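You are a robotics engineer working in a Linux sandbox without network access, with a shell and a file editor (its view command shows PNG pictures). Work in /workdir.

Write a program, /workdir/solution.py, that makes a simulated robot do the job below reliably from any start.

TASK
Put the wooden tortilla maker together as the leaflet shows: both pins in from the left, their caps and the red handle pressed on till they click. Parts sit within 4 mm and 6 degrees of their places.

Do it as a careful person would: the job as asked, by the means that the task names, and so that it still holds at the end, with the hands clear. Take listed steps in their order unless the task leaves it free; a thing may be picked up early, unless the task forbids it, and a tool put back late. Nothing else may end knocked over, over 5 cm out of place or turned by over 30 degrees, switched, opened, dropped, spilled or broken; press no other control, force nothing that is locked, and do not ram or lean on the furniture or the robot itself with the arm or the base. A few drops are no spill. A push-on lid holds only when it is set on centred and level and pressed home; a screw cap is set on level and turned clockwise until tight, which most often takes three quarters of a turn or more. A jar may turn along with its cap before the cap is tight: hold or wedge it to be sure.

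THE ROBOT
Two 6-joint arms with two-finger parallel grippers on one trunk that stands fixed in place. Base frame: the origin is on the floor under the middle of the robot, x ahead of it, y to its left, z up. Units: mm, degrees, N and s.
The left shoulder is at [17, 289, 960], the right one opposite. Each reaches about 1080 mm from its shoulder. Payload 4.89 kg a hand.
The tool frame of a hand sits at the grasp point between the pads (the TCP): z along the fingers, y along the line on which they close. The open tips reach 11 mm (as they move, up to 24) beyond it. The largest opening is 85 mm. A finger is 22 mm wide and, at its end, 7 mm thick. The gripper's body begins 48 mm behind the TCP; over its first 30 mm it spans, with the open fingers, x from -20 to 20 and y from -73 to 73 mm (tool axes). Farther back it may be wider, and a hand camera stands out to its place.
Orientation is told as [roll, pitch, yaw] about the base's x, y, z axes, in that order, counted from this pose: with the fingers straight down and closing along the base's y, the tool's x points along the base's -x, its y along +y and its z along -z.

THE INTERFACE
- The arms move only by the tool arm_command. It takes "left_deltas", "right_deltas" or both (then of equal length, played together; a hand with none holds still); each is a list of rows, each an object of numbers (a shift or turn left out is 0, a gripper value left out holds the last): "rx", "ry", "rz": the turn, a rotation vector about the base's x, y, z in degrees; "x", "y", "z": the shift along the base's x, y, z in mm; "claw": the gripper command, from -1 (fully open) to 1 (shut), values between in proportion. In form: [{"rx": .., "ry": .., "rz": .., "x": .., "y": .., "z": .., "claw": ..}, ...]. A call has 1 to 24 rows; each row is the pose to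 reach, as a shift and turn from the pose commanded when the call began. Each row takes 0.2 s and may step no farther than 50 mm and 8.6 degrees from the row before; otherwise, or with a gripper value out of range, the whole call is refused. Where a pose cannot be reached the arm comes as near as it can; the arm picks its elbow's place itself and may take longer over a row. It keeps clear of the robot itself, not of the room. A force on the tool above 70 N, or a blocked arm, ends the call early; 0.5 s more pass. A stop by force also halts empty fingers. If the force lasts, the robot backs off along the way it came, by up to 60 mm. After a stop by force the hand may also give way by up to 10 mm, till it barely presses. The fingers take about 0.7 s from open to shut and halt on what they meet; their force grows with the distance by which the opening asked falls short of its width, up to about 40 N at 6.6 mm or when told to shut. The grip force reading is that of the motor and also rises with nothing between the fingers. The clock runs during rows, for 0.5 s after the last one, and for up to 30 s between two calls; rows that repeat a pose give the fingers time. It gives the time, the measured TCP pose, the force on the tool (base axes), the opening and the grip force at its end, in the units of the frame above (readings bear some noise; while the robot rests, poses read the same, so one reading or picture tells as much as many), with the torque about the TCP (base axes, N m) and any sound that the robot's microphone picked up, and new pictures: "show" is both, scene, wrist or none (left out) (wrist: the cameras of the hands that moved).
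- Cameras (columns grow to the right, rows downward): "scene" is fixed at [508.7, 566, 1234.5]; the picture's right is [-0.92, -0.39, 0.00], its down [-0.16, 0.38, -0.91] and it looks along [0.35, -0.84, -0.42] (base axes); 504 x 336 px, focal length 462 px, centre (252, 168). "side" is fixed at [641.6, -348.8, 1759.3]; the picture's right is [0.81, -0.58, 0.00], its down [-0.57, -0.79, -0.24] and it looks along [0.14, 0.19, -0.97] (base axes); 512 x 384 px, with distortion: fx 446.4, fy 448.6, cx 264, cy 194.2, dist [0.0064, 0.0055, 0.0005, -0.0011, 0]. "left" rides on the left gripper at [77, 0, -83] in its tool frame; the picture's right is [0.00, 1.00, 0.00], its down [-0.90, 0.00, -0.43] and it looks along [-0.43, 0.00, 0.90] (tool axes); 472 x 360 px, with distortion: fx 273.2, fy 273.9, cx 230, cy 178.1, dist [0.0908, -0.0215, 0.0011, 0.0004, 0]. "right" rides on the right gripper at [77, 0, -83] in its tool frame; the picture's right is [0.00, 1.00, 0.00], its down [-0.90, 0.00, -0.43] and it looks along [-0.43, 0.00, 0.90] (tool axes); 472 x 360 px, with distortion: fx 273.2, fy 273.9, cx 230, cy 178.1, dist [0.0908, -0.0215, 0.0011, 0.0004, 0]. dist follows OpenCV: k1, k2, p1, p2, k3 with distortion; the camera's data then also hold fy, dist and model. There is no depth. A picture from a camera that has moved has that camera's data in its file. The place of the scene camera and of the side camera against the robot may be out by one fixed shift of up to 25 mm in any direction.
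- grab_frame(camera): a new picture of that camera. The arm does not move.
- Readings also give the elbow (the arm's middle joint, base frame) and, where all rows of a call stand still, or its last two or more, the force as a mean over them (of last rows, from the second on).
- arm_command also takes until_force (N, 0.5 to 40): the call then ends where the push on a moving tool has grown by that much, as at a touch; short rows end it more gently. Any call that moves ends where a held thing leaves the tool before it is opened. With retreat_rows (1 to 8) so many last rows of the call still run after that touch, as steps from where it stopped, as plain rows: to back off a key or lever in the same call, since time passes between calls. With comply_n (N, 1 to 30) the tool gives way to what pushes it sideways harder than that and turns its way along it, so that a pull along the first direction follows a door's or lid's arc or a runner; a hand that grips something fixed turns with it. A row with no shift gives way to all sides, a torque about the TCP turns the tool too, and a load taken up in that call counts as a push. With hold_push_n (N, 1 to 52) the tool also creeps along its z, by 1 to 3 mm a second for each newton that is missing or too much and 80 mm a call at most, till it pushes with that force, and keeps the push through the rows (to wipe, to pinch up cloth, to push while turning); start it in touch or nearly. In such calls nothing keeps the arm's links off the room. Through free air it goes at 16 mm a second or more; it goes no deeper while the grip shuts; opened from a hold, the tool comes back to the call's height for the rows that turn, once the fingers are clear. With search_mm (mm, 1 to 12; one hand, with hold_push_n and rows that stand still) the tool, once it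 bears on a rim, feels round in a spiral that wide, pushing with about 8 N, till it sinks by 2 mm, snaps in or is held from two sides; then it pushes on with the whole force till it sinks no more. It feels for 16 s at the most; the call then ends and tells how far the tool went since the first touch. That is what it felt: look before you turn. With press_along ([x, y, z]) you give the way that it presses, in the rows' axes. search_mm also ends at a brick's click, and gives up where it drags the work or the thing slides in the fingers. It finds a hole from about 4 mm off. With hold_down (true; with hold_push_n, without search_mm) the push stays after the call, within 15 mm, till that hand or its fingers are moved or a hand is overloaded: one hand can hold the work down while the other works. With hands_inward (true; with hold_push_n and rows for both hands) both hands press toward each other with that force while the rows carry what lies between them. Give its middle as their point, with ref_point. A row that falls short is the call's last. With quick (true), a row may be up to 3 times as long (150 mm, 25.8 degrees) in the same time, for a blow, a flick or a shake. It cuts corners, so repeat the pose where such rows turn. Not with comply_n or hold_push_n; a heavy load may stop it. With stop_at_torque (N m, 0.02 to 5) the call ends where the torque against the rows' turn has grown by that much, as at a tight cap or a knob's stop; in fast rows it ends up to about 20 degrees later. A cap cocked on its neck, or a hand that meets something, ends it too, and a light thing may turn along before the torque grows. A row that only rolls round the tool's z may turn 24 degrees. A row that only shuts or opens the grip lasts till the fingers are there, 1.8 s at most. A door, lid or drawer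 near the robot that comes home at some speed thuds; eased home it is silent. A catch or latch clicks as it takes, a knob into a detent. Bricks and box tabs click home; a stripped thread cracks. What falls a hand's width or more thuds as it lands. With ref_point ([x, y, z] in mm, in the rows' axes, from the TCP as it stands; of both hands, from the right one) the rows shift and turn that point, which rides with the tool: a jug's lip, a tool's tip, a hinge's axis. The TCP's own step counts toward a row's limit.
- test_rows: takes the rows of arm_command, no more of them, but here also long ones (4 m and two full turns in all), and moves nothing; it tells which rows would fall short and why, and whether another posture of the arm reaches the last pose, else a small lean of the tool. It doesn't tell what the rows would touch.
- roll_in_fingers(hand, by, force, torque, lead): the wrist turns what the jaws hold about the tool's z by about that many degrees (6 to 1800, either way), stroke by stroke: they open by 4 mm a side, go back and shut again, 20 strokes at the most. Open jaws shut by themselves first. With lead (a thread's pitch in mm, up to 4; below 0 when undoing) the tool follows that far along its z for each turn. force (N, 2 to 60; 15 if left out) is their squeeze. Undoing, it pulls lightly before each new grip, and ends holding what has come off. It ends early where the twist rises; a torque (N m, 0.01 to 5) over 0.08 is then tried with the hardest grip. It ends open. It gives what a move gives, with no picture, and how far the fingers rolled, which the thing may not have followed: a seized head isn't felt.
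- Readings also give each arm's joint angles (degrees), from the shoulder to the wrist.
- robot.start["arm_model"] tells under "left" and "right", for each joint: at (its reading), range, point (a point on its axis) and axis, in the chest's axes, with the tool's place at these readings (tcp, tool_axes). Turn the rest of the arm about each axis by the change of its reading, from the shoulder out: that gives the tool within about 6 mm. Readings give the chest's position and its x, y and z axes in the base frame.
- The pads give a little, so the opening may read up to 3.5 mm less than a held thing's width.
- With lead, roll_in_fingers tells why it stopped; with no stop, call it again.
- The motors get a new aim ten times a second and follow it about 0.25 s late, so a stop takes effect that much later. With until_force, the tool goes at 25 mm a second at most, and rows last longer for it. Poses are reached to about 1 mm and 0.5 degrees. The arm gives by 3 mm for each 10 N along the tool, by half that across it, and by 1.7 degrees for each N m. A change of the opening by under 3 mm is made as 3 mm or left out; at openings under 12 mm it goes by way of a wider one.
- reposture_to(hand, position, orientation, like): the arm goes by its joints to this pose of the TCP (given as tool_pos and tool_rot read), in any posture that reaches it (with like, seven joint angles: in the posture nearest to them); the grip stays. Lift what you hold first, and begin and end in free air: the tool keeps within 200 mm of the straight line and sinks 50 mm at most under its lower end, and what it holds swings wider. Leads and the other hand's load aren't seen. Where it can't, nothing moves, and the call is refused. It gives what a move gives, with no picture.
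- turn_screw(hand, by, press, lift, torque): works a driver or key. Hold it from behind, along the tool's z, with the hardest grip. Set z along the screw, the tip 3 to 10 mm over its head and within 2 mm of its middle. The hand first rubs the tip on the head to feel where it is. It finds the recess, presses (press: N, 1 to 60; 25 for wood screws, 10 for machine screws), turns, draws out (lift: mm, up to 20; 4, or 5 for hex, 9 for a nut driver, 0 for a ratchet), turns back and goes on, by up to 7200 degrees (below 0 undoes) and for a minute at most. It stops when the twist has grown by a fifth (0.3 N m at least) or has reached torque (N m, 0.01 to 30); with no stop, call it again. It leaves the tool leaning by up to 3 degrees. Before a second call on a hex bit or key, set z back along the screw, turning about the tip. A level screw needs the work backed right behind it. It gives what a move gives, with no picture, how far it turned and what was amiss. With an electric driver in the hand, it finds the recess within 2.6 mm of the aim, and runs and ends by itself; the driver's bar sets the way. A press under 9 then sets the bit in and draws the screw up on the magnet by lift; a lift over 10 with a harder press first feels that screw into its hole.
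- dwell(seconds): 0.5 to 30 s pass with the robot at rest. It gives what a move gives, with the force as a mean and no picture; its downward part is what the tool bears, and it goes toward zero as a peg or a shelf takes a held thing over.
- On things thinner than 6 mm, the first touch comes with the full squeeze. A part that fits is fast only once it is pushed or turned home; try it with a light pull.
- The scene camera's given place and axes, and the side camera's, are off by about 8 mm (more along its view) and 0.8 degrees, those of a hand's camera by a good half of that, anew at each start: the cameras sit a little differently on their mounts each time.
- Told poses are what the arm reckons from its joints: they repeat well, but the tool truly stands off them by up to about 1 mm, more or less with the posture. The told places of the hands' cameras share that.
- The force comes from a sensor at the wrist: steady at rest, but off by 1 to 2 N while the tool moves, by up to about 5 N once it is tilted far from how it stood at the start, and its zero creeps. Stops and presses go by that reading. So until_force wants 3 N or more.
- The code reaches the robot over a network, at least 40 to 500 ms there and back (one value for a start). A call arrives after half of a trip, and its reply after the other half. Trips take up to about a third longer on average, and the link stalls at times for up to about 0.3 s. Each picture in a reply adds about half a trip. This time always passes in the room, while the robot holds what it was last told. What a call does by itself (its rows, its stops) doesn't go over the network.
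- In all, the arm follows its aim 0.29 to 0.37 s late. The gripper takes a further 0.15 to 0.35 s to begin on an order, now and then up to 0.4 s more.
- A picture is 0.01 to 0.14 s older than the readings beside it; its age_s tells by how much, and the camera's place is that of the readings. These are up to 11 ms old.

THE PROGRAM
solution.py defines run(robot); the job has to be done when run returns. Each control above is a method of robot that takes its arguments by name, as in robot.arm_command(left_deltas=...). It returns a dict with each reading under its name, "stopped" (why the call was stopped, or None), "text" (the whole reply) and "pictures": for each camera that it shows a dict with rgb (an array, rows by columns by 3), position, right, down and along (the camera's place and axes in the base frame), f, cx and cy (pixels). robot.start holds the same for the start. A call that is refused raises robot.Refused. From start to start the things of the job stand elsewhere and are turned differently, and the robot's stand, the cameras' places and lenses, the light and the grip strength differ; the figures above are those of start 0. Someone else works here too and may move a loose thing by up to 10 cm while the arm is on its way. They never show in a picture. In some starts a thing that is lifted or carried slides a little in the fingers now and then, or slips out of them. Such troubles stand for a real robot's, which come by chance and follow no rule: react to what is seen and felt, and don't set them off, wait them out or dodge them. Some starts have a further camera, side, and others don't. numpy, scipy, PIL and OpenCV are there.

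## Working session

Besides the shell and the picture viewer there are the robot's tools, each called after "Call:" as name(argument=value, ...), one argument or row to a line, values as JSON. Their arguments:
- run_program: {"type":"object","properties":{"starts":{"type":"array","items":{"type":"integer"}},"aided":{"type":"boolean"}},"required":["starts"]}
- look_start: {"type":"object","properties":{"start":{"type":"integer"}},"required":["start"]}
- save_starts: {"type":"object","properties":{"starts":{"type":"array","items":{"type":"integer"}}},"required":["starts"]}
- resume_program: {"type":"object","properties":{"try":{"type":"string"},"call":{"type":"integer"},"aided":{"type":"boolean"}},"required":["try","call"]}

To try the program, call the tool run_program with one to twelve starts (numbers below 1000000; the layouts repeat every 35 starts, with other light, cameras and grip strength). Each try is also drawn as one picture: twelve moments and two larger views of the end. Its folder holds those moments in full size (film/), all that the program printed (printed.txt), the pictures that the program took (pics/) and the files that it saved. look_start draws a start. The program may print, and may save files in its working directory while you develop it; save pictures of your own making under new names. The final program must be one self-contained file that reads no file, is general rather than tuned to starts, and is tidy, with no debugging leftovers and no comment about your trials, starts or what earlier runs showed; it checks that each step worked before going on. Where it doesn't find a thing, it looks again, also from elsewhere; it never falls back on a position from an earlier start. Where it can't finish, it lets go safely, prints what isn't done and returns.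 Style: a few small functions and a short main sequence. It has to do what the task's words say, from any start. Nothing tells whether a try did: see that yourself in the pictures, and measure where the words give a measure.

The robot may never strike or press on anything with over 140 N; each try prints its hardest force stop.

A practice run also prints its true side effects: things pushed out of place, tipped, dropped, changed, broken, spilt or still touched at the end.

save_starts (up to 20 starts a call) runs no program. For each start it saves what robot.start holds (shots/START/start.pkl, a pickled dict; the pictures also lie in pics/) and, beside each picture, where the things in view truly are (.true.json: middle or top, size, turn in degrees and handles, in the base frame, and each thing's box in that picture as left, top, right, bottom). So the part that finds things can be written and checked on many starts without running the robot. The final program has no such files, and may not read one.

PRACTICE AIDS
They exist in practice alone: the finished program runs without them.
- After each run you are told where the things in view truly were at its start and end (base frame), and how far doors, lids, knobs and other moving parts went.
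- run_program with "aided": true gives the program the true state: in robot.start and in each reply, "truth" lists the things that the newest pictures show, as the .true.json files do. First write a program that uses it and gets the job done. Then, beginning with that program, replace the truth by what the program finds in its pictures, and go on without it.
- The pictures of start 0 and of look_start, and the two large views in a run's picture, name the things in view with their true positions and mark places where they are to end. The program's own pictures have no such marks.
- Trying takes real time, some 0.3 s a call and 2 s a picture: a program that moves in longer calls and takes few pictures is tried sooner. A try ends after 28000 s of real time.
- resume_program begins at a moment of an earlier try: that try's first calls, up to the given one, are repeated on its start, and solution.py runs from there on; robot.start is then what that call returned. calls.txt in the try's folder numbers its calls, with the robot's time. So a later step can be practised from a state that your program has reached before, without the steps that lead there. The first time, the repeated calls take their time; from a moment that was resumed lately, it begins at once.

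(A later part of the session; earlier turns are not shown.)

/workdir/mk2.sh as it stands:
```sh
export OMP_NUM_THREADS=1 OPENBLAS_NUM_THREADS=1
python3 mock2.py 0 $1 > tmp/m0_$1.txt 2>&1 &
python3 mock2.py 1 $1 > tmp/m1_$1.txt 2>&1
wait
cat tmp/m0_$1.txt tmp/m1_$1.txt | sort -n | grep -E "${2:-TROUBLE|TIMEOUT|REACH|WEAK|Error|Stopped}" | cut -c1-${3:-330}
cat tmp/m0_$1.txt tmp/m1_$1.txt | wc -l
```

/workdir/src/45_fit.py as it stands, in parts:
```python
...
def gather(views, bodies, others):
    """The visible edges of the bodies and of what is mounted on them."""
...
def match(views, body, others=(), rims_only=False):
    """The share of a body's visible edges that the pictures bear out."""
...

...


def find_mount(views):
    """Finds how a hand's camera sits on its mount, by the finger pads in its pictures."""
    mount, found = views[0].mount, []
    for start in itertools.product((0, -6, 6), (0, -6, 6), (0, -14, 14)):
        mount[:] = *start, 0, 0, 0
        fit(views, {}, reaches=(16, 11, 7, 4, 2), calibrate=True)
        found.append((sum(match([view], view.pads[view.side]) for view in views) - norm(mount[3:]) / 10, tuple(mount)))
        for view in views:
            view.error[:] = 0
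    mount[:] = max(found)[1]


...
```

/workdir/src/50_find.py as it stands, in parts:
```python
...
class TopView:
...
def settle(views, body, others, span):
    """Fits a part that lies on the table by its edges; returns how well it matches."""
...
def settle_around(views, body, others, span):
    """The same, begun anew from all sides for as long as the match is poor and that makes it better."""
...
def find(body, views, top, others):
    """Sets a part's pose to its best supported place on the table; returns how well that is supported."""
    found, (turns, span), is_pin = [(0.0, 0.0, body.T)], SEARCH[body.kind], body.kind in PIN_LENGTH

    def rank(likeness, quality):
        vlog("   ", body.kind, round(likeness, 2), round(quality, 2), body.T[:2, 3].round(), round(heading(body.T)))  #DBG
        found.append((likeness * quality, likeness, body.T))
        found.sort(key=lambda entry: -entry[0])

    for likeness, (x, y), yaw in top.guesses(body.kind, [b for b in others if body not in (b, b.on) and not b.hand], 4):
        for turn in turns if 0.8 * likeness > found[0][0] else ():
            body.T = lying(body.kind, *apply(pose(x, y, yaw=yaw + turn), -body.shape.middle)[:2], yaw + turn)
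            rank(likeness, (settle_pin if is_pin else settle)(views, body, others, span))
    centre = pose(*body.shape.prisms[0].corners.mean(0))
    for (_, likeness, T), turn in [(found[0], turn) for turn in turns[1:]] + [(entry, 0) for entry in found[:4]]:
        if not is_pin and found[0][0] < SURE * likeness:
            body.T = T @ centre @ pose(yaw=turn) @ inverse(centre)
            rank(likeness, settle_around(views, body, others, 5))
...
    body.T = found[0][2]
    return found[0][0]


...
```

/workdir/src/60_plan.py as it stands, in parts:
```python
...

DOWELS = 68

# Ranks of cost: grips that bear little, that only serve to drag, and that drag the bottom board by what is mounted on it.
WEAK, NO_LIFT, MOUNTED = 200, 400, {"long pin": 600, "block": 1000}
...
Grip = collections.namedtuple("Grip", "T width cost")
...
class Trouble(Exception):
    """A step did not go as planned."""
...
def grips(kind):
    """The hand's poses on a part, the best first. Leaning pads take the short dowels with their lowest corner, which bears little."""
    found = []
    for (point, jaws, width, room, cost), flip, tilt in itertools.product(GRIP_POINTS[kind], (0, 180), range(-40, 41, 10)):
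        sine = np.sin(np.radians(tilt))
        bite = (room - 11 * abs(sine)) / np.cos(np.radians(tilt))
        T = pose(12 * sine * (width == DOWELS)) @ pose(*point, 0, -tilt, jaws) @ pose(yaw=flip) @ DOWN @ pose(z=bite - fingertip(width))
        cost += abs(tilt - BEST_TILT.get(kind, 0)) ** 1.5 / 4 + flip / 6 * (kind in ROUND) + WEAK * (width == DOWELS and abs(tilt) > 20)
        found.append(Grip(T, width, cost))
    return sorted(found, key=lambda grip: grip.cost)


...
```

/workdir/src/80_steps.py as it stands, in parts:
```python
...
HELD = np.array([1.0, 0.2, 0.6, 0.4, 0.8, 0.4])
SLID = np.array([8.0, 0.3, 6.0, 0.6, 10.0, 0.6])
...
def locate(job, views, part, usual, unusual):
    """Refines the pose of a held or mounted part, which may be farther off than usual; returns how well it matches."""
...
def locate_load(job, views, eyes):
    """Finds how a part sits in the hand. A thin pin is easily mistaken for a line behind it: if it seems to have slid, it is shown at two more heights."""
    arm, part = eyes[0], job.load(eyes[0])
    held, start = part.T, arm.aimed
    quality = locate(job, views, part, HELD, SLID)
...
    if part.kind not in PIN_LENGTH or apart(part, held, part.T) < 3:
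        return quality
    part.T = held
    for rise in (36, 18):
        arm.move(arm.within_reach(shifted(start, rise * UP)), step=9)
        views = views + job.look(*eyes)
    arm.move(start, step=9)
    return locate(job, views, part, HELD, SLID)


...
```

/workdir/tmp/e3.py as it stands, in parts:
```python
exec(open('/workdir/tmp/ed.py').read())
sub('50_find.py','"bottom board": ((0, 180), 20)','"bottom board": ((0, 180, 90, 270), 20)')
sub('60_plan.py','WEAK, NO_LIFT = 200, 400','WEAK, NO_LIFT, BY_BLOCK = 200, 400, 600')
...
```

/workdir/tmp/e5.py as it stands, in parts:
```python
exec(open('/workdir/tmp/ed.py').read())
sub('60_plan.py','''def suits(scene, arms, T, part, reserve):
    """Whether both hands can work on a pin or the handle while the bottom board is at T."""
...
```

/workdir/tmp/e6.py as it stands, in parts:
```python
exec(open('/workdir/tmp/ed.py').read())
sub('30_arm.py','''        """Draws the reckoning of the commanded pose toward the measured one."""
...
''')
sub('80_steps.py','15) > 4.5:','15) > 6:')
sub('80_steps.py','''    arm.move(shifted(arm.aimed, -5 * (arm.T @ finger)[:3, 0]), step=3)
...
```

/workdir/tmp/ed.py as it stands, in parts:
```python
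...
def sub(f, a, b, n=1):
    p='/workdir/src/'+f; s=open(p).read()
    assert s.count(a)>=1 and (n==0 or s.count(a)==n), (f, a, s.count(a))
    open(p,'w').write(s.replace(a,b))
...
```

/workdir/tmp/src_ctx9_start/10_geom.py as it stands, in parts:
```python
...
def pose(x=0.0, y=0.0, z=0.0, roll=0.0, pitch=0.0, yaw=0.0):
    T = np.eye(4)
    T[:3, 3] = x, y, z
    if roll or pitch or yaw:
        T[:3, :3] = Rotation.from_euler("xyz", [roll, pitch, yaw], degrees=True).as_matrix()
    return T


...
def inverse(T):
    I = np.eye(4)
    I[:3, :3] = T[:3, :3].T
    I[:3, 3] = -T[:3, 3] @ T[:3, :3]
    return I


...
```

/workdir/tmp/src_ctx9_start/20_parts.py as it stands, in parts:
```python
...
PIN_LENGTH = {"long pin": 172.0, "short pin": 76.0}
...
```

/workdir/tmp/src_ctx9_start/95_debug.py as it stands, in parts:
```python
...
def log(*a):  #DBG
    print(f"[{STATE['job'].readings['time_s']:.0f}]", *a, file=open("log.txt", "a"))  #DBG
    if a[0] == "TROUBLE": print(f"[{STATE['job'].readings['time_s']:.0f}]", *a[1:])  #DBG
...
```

```bash
cd /workdir; python - <<'E'
exec(open('/workdir/tmp/ed.py').read())
sub('50_find.py','''            rank(likeness, settle_around(views, body, others, 5))
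''','''            rank(likeness, settle_around(views, body, others, 5))
    _, likeness, T = found[0]
    for turn, along in itertools.product(turns, range(-20, 21, 10)) if likeness and body.kind == "lever" else ():
        body.T = T @ centre @ pose(along, yaw=turn) @ inverse(centre)
        rank(likeness, settle(views, body, others, 6))
''')
sub('45_fit.py','''def find_mount(''','''def lacks_hole(views, body, others):
    """Whether the pictures show none where a hole of the body should be in plain view."""
    in_view = sum(body.shape.is_rim[e.index].sum() for e in gather(views, [body], others))
    return in_view >= 12 and match(views, body, others, rims_only=True) < 0.38


def find_mount(''')
sub('80_steps.py','''    quality = locate(job, views, part, HELD, SLID)
    if part.kind not in PIN_LENGTH''','''    quality = locate(job, views, part, HELD, SLID)
    if part.kind == "lever" and job.tries < 4 and lacks_hole(views, part, job.scene.bodies):
        raise Trouble("the lever is not the right way round")
    if part.kind not in PIN_LENGTH''')
E
grep -v "found\|ways\|vantage\|CHECKPOINT\|  base\|  back" runs/037_start97/log.txt | cut -c1-190 | sed -n '1,6p;/plan long/,/TROUBLE/p' | head -24; echo; grep -v "found\|ways\|vantage\|CHECKPOINT\|  base\|  back" runs/037_start109/log.txt | cut -c1-170 | head -20;  echo; grep -v "found\|ways\|vantage\|CHECKPOINT\|  base\|  back" runs/037_start96/log.txt | cut -c1-170 | sed -n '/drag (/,/plan long/p' | head -40
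```

```text
[42] plan top board right (125.0 3.2 46.0 | -7.9 7.9 89.8) 38 [0. 0. 0.] [0. 0. 0.]
[76] hover top board 0.71 (-0.6 -0.9 0.0 | 0.0 0.0 0.1)
[84] gripped 18.0 [-0.66  0.9  -0.2 ] 35.9 (-0.2 0.0 0.7 | 0.1 -0.2 0.0)
[86]   ! right ['stopped in row 6 (right hand): the held thing left the tool; the commanded pose is now the measured one']
[86] TROUBLE the right arm was stopped on its way 27
[131] plan top board right (125.0 3.2 46.0 | -7.9 7.9 89.8) 38 [0. 0. 0.] [0. 0. 0.]
[198] plan long pin left (101.3 0.0 21.0 | 0.0 -10.0 0.0) 30 [0. 0. 0.] [0. 0. 0.]
[209] hover long pin 0.65 (0.1 -1.2 0.0 | -0.0 0.0 0.7)
[217] gripped 7.9 [0.05 0.28 0.54] 35.5 (-0.4 0.4 0.3 | -0.1 -0.1 -0.2)
[228]   locate long pin 0.21 (-0.1 0.0 -0.3 | -0.0 -0.8 -0.1) 0.80 (-0.1 0.1 1.9 | 0.2 -6.2 -0.0) 0.83 (-0.1 0.0 1.8 | -0.0 -6.2 0.0)
[230]   ! left ['stopped in row 4 (left hand): the held thing left the tool; the commanded pose is now the measured one']
[237]   locate long pin 0.10 (-0.0 0.0 -0.7 | -0.0 -1.4 -0.1) 0.25 (1.5 -0.0 1.5 | -0.2 -6.3 -0.0) 0.28 (1.6 0.0 1.5 | -0.0 -6.2 0.0) 0.25 (9.3 0.0 1.2 | 0.0 -6.1 -0.0) 0.17 (-0.0 -0.0 -6.9 
[237] aim (2.8 -0.9 27.1 | 0.1 -6.1 0.2)
[242] lead (0.2 0.1 0.2 | -0.2 0.0 0.1) [0.  0.2 0.3] 0.0
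[242] TROUBLE the long pin has slipped out of the fingers 82
[288] plan long pin left (105.0 0.0 19.5 | 0.0 0.0 0.0) 30 [0. 0. 0.] [7. 0. 0.]
[305] hover long pin 0.66 (-0.1 -1.1 -0.0 | 0.0 0.0 -0.1)
[314] gripped 7.9 [0.34 0.23 0.84] 36.1 (-0.3 0.7 -0.1 | 0.2 0.2 -0.1)
[321]   locate long pin 0.78 (-0.4 0.0 0.3 | 0.0 0.1 0.0) 0.54 (-0.0 -0.0 -1.5 | 0.1 2.8 -0.1) 0.58 (-0.3 0.0 -1.2 | 0.0 2.2 0.2)
[321] aim (-0.2 0.6 39.5 | -0.2 -0.0 0.2)
[325] lead (0.0 0.5 0.4 | 0.2 0.3 0.2) [ 0.7  0.4 -0.1] 7.9
[326]   locate long pin 0.86 (-0.1 -0.0 0.2 | 0.0 -0.0 -0.0) 0.72 (-0.3 -0.0 -0.2 | -0.2 0.2 0.0) 0.82 (-0.2 -0.0 0.2 | 0.0 -0.2 -0.0)
[326] aim (0.7 0.0 0.2 | 0.2 0.3 0.2)
[328] lead (0.0 -0.6 0.6 | 0.2 0.3 0.2) [ 0.7  0.8 -0.1] 7.9

[36] plan top board right (125.0 -10.8 46.8 | 23.5 -23.5 87.8) 38 [0. 0. 0.] [0. 0. 0.]
[72] hover top board 0.58 (-0.7 -2.1 0.0 | 0.0 0.0 -0.1)
[80] gripped 18.1 [-2.57 -0.77  1.38] 40.0 (-0.2 0.2 0.2 | -0.1 -0.0 0.0)
[81]   ! right ['stopped in row 5 (right hand): the held thing left the tool; the commanded pose is now the measured one']
[81] TROUBLE the right arm was stopped on its way 26
[117] plan top board right (125.0 -10.8 46.8 | 23.5 -23.5 87.8) 38 [0. 0. 0.] [0. 0. 0.]
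[139] hover top board 0.56 (-0.8 -2.2 0.0 | 0.0 0.0 -0.2)
[146] gripped 18.1 [-2.87  0.08  1.16] 39.6 (0.0 0.0 0.4 | -0.1 -0.1 -0.0)
[148]   ! right ['heard: thud', 'stopped in row 7 (right hand): the held thing left the tool; the commanded pose is now the measured one']
[148] TROUBLE the right arm was stopped on its way 53
[185] plan top board right (125.0 -10.8 46.8 | 23.5 23.5 -87.8) 38 [0. 0. 0.] [0. 0. 0.]
[208] hover top board 0.67 (-0.5 0.2 0.0 | 0.0 0.0 0.2)
[214] gripped 18.1 [-2.38 -0.79  0.77] 39.9 (0.2 -0.2 -0.4 | -0.1 0.2 0.2)
[232]   locate top board 0.51 (-1.2 0.1 0.9 | -0.6 -0.9 -0.1) 0.66 (-2.1 0.6 2.4 | -0.8 -0.0 -0.3)
[232] aim (1.7 -1.3 35.1 | -0.1 -0.7 -0.1)
[235] lead (-0.1 -0.1 -0.0 | -0.1 -0.0 -0.1) [ 0.8 -0.2 -5.3] 18.1
[236]   locate top board 0.74 (0.2 0.0 0.1 | 0.1 -0.0 -0.0) 0.66 (0.1 0.0 0.2 | 0.1 0.0 -0.0)
[236] aim (-0.1 -0.2 -0.3 | -0.2 -0.0 -0.0)
[237] lead (0.1 0.1 -0.4 | 0.2 -0.0 0.1) [ 0.6 -0.5 -4.9] 18.1
[248] lead (0.9 0.4 1.0 | 0.1 -0.1 -0.1) [ 5.6 -0.2 -4.9] 18.1

[143] drag (870.0 -200.0 740.0 | 0.0 0.0 -0.0) bottom board
[143] plan bottom board right (94.0 -37.4 84.8 | 31.3 -31.3 86.0) 54 [0. 0. 0.] [0. 0. 0.]
[151] hover bottom board 0.65 (0.4 -3.6 0.0 | 0.0 0.0 -0.2)
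[159] gripped 32.0 [-1.34  0.48  1.63] 29.3 (-0.1 -0.4 -0.0 | -0.1 -0.0 -0.1)
[167] dragged (-0.9 -1.0 0.6 | -0.1 0.1 0.0) [1.3 3.8 0.3] 33.1
[172] slid 0.58 (7.7 27.0 -0.5 | 0.1 -0.1 -13.3)
[172] plan bottom board right (94.0 -37.4 84.8 | 31.3 -31.3 86.0) 54 [0. 0. 0.] [0. 0. 0.]
[178] hover bottom board 0.63 (-0.2 -1.1 0.0 | 0.0 0.0 -0.0)
[186] gripped 32.0 [-1.2   0.28  1.02] 28.9 (-0.3 -0.3 0.2 | 0.2 0.1 -0.0)
[191]   ! right ['stopped in row 17 (right hand): the held thing left the tool; the commanded pose is now the measured one']
[191] dragged (2.5 0.5 0.8 | 0.0 -0.3 -36.8) [-1.1  2.6 -0.8] 0.0
[196] slid 0.19 (-2.7 11.0 -0.8 | -0.1 0.2 -6.9)
[196] TROUBLE the bottom board did not slide all the way 72
[237] drag (950.0 -180.0 740.0 | 0.0 0.0 -0.0) bottom board
[237] plan bottom board right (90.0 0.0 72.8 | 0.0 -40.0 0.0) 85 [0. 0. 0.] [0. 0. 0.]
[276] hover bottom board 0.17 (-0.0 -0.7 0.0 | 0.0 0.0 1.0)
[276] TROUBLE the bottom board is no longer where it was 94
[318] drag (910.0 -220.0 740.0 | 0.0 0.0 -0.0) bottom board
[318] plan bottom board right (92.3 0.0 72.6 | 0.0 -20.0 0.0) 85 [0. 0. 0.] [0. 0. 0.]
[357] hover bottom board 0.55 (-0.5 0.6 0.0 | 0.0 0.0 0.3)
[365] gripped 64.1 [-1.    1.49  2.76] 28.4 (0.0 -0.5 -0.5 | 0.2 -0.0 -0.1)
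[380] dragged (2.5 0.9 -1.6 | 0.1 -0.1 -0.5) [ 3.  -3.3  0.8] 64.1
[385] slid 0.55 (7.9 1.9 1.5 | -0.1 0.1 -0.8)
[385] plan bottom board right (92.3 0.0 72.6 | 0.0 -20.0 0.0) 85 [0. 0. 0.] [0. 0. 0.]
[388] hover bottom board 0.59 (0.2 -0.1 0.0 | 0.0 0.0 0.1)
[397] gripped 64.1 [-1.62 -0.37  1.51] 28.4 (-0.3 -0.1 0.4 | 0.2 -0.0 -0.1)
[410] dragged (-1.4 2.1 -1.0 | 0.2 0.4 -0.7) [-2.6  2.1 -0.7] 64.4
[416] slid 0.63 (4.5 2.0 1.0 | -0.2 -0.4 -1.1)
[416] plan long pin left (105.0 0.0 19.5 | 0.0 0.0 0.0) 30 [0. 0. 0.] [7. 0. 0.]
[668] drag (830.0 -140.0 740.0 | 0.0 0.0 -0.0) bottom board
[668] plan bottom board right (92.3 0.0 72.6 | 0.0 -20.0 0.0) 85 [0. 0. 0.] [0. 0. 0.]
[682] hover bottom board 0.69 (-0.2 0.7 0.0 | 0.0 0.0 -0.1)
[690] gripped 64.1 [ 0.32 -0.65  0.2 ] 29.1 (-0.6 -0.6 -0.5 | -0.0 0.1 -0.0)
[699] dragged (0.1 -1.2 0.2 | -0.3 0.2 0.1) [-0.5 -3.6 -0.4] 64.1
[704] slid 0.63 (0.6 0.8 -0.2 | 0.3 -0.2 0.2)
[704] plan lever right (-78.0 0.0 17.3 | 0.0 -10.0 0.0) 46 [0. 0. 0.] [0. 0. 0.]
[709] hover lever 0.78 (0.2 0.1 0.0 | 0.0 0.0 0.3)
[717] gripped 24.1 [0.25 0.31 0.43] 29.0 (-0.1 0.3 -0.0 | 0.1 -0.2 0.0)
[728]   locate lever 0.47 (-0.6 0.0 -0.2 | 0.1 0.3 0.3) 0.54 (-0.7 0.1 -1.8 | 0.1 1.3 -0.0)
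[728] aim (0.4 0.3 40.2 | -0.1 1.3 0.0)
```

```bash
cd /workdir; cat > tmp/gs.py <<'E'
import glob,re,collections,sys
S=collections.defaultdict(list)
for f in sorted(glob.glob('/workdir/runs/0[2-9][0-9]_start*/log.txt')):
    run=f.split('/')[-2].replace('start','')
    if int(run[:3])<25: continue
    cur=None
    for l in open(f):
        m=re.match(r'\[\d+\] plan (.*?) (left|right) (\(.*?\))',l)
        if m: cur=dict(k=(m[1],m[3]),run=run,g=None,out='',n=0);continue
        if not cur: continue
        if ' gripped ' in l and cur['g'] is None: cur['g']=round(float(l.split(']')[2].split()[0]));S[cur['k']].append(cur)
        if 'left the tool' in l: cur['out']+='X'
        if cur['g'] and 'locate '+cur['k'][0] in l and not cur['n']:
            cur['n']=1;q=max(re.findall(r'(-?\d\.\d\d) \((.*?)\)',l));v=[abs(float(x)) for x in q[1].replace('|','').split()]
            if max(v)>2: cur['out']+='s'
for k in sorted(S):
    if k[0] in sys.argv[1:]: print(k,len(S[k]),' '.join(f"{c['run']}:{c['g']}{c['out']}" for c in S[k] if c['out']))
E
python tmp/gs.py "top board" "long pin" lever block "short pin" cap handle "bottom board"
```

```text
('block', '(0.0 0.0 27.5 | -0.0 -0.0 -90.0)') 11 
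('block', '(0.0 0.0 27.5 | 0.0 0.0 90.0)') 66 026_61:26s 028_59:34X 034_78:31X 037_97:36s
('block', '(0.0 33.5 29.1 | -31.3 31.3 86.0)') 1 
('bottom board', '(-100.0 -55.5 49.2 | 0.0 0.0 0.0)') 1 
('bottom board', '(-20.0 -38.0 72.5 | 0.0 0.0 90.0)') 1 
('bottom board', '(-20.0 0.0 62.3 | 0.0 0.0 0.0)') 1 
('bottom board', '(-20.0 0.0 72.5 | 0.0 0.0 90.0)') 1 
('bottom board', '(91.1 0.0 73.0 | 0.0 -30.0 0.0)') 15 
('bottom board', '(92.3 0.0 72.6 | -31.3 -0.0 177.3)') 1 025_61:26X
('bottom board', '(92.3 0.0 72.6 | 0.0 -20.0 0.0)') 59 
('bottom board', '(93.4 0.0 71.5 | 0.0 -10.0 0.0)') 16 025_61:26X
('bottom board', '(94.0 -25.0 83.2 | 0.0 0.0 90.0)') 1 
('bottom board', '(94.0 -37.4 84.8 | 31.3 -31.3 86.0)') 5 026_61:26X 037_96:29X
('bottom board', '(94.0 0.0 69.9 | 0.0 0.0 0.0)') 14 
('cap', '(-0.0 -3.2 18.0 | 7.9 -7.9 89.8)') 1 
('cap', '(-0.8 0.0 21.0 | 0.0 10.0 0.0)') 1 
('cap', '(-1.3 0.0 18.0 | 0.0 10.0 0.0)') 6 025_53:43s 036_102:28s
('cap', '(-12.4 0.0 21.8 | 0.0 -20.0 0.0)') 1 
('cap', '(-17.0 0.0 21.7 | 0.0 -30.0 0.0)') 2 
('cap', '(-19.5 0.0 17.9 | 0.0 -40.0 0.0)') 1 
('cap', '(-4.5 0.0 16.4 | 0.0 0.0 0.0)') 4 030_73:31s
('cap', '(-4.5 0.0 19.4 | 0.0 0.0 0.0)') 1 037_105:44s
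('cap', '(-7.7 0.0 18.0 | 0.0 -10.0 0.0)') 129 029_63:34s 037_111:28s
('handle', '(-15.4 0.0 14.8 | 0.0 -20.0 0.0)') 69 026_45:28s 028_52:28s 034_78:31s 036_93:28s 037_109:40s 037_112:31s
('lever', '(-103.0 0.0 17.3 | 0.0 -10.0 0.0)') 1 
('lever', '(-50.0 0.0 15.7 | 0.0 0.0 0.0)') 4 
('lever', '(-75.0 0.0 15.7 | 0.0 0.0 0.0)') 75 026_37:23X 029_56:27X 034_71:32s 037_107:29s 037_111:29s
('lever', '(-78.0 0.0 17.3 | 0.0 -10.0 0.0)') 16 030_63:34s
('long pin', '(-7.0 0.0 29.0 | 0.0 0.0 90.0)') 1 
('long pin', '(101.0 0.0 22.7 | 0.0 -10.0 0.0)') 4 034_76:42s
('long pin', '(101.3 0.0 21.0 | 0.0 -10.0 0.0)') 23 025_42:27s 025_61:26sX 026_46:25s 028_51:37s 029_68:38s 029_72:32s 030_63:34s 030_77:35s 030_85:29s 034_71:31s 036_97:35sX 037_106:29s 037_112:31s 037_97:36sX
('long pin', '(105.0 0.0 19.5 | 0.0 0.0 0.0)') 40 026_39:25s 029_56:26s 034_79:28s 036_102:28s 036_94:43s
('long pin', '(105.0 0.0 21.2 | 0.0 0.0 0.0)') 1 
('long pin', '(150.0 0.0 21.2 | 0.0 0.0 0.0)') 1 
('long pin', '(16.5 0.0 23.5 | 0.0 -20.0 0.0)') 1 
('long pin', '(21.3 0.0 21.0 | 0.0 -10.0 0.0)') 1 
('long pin', '(56.3 0.0 21.0 | 0.0 -10.0 0.0)') 2 
('long pin', '(72.4 0.0 21.7 | 0.0 -30.0 0.0)') 1 
('long pin', '(77.1 0.0 21.8 | 0.0 -20.0 0.0)') 3 
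('long pin', '(81.3 0.0 21.0 | 0.0 -10.0 0.0)') 8 026_47:39s 028_54:23s 030_73:32s
('short pin', '(-7.0 -4.2 30.5 | 7.9 -7.9 89.8)') 1 
('short pin', '(11.0 0.0 22.5 | 0.0 -10.0 0.0)') 4 
('short pin', '(11.6 0.0 19.5 | 0.0 -10.0 0.0)') 10 036_96:29s
('short pin', '(15.0 0.0 18.0 | 0.0 0.0 0.0)') 113 034_84:40s 036_96:28s
('short pin', '(15.0 0.0 21.0 | 0.0 0.0 0.0)') 6 
('short pin', '(16.6 0.0 19.5 | 0.0 -10.0 0.0)') 1 
('short pin', '(18.4 0.0 19.5 | 0.0 10.0 0.0)') 3 
('short pin', '(26.7 0.0 20.2 | 0.0 30.0 0.0)') 4 
('short pin', '(27.4 0.0 20.3 | 0.0 20.0 0.0)') 1 
('short pin', '(28.4 0.0 23.2 | 0.0 30.0 0.0)') 3 
('short pin', '(7.6 0.0 20.3 | 0.0 -20.0 0.0)') 4 
('top board', '(125.0 -10.8 46.8 | 23.5 -23.5 87.8)') 8 026_39:26s 037_109:40X 037_109:40X
('top board', '(125.0 -10.8 46.8 | 23.5 23.5 -87.8)') 1 037_109:40s
('top board', '(125.0 -15.1 45.9 | 31.3 -31.3 86.0)') 5 
('top board', '(125.0 -20.0 44.5 | 0.0 0.0 90.0)') 4 026_61:26X
('top board', '(125.0 -23.2 46.0 | 7.9 -7.9 89.8)') 2 
('top board', '(125.0 -3.2 46.0 | 7.9 -7.9 89.8)') 15 
('top board', '(125.0 -35.1 45.9 | 31.3 31.3 -86.0)') 4 
('top board', '(125.0 -6.8 46.8 | 15.7 -15.7 89.0)') 7 
('top board', '(125.0 0.0 44.5 | 0.0 0.0 90.0)') 8 025_55:41X
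('top board', '(125.0 10.8 46.8 | -23.5 -23.5 -87.8)') 2 034_80:42X 034_80:42X
('top board', '(125.0 10.8 46.8 | -23.5 23.5 87.8)') 3 
('top board', '(125.0 3.2 46.0 | -7.9 7.9 89.8)') 7 037_97:36X 037_97:36s
('top board', '(125.0 35.1 45.9 | -31.3 31.3 86.0)') 2 
('top board', '(125.0 6.8 46.8 | -15.7 15.7 89.0)') 7 
('top board', '(77.3 0.0 40.5 | -61.6 -0.0 169.1)') 1 
('top board', '(77.3 0.0 40.5 | 0.0 -40.0 0.0)') 3 
('top board', '(78.7 0.0 40.6 | 0.0 -30.0 0.0)') 31 028_51:38s 028_60:26s 028_60:26s 028_60:27s
('top board', '(79.7 0.0 40.1 | -31.3 -0.0 177.3)') 8 
('top board', '(79.7 0.0 40.1 | 0.0 -20.0 0.0)') 41 029_60:27s 029_64:25s 030_76:41X 030_85:30X 037_111:28s
('top board', '(80.0 0.0 37.3 | 0.0 0.0 0.0)') 4 
('top board', '(80.1 0.0 39.0 | 0.0 -10.0 0.0)') 16 026_46:25X 026_46:25s 028_56:26s 029_56:27s 034_82:23s 036_91:28s 036_95:26s 037_91:28s
('top board', '(82.7 0.0 40.5 | 0.0 40.0 0.0)') 1 
```

```bash
cd /workdir; python - <<'E'
exec(open('/workdir/tmp/ed.py').read())
sub('60_plan.py','''Leaning pads take the short dowels with their lowest corner, which bears little."""''','''Leaning pads take a short dowel or a thin pin with their lowest corner, which bears little."""''')
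sub('60_plan.py','''        found.append(Grip(T, width, cost))''','''        cost += abs(tilt * (point[0] - LONG_PIN_BALANCE)) / 12 * (kind == "long pin")
        found.append(Grip(T, width, cost))''')
sub('60_plan.py','''DOWELS = 68
''','''DOWELS = 68
LONG_PIN_BALANCE = 68
''')
E
sed -n 1,200p mock2.py | grep -n "plan" | head; bash mk2.sh 0; ./build.sh
```

```text
32:    if a[0]=='plan' and sys._getframe(2).f_code.co_name=='take' and sys._getframe(1).f_locals['plan'].grip.cost>=WEAK: L.append('WEAK')
AttributeError: 'NoneType' object has no attribute 'place_of'
AttributeError: 'NoneType' object has no attribute 'place_of'
52
1998 solution.py
```

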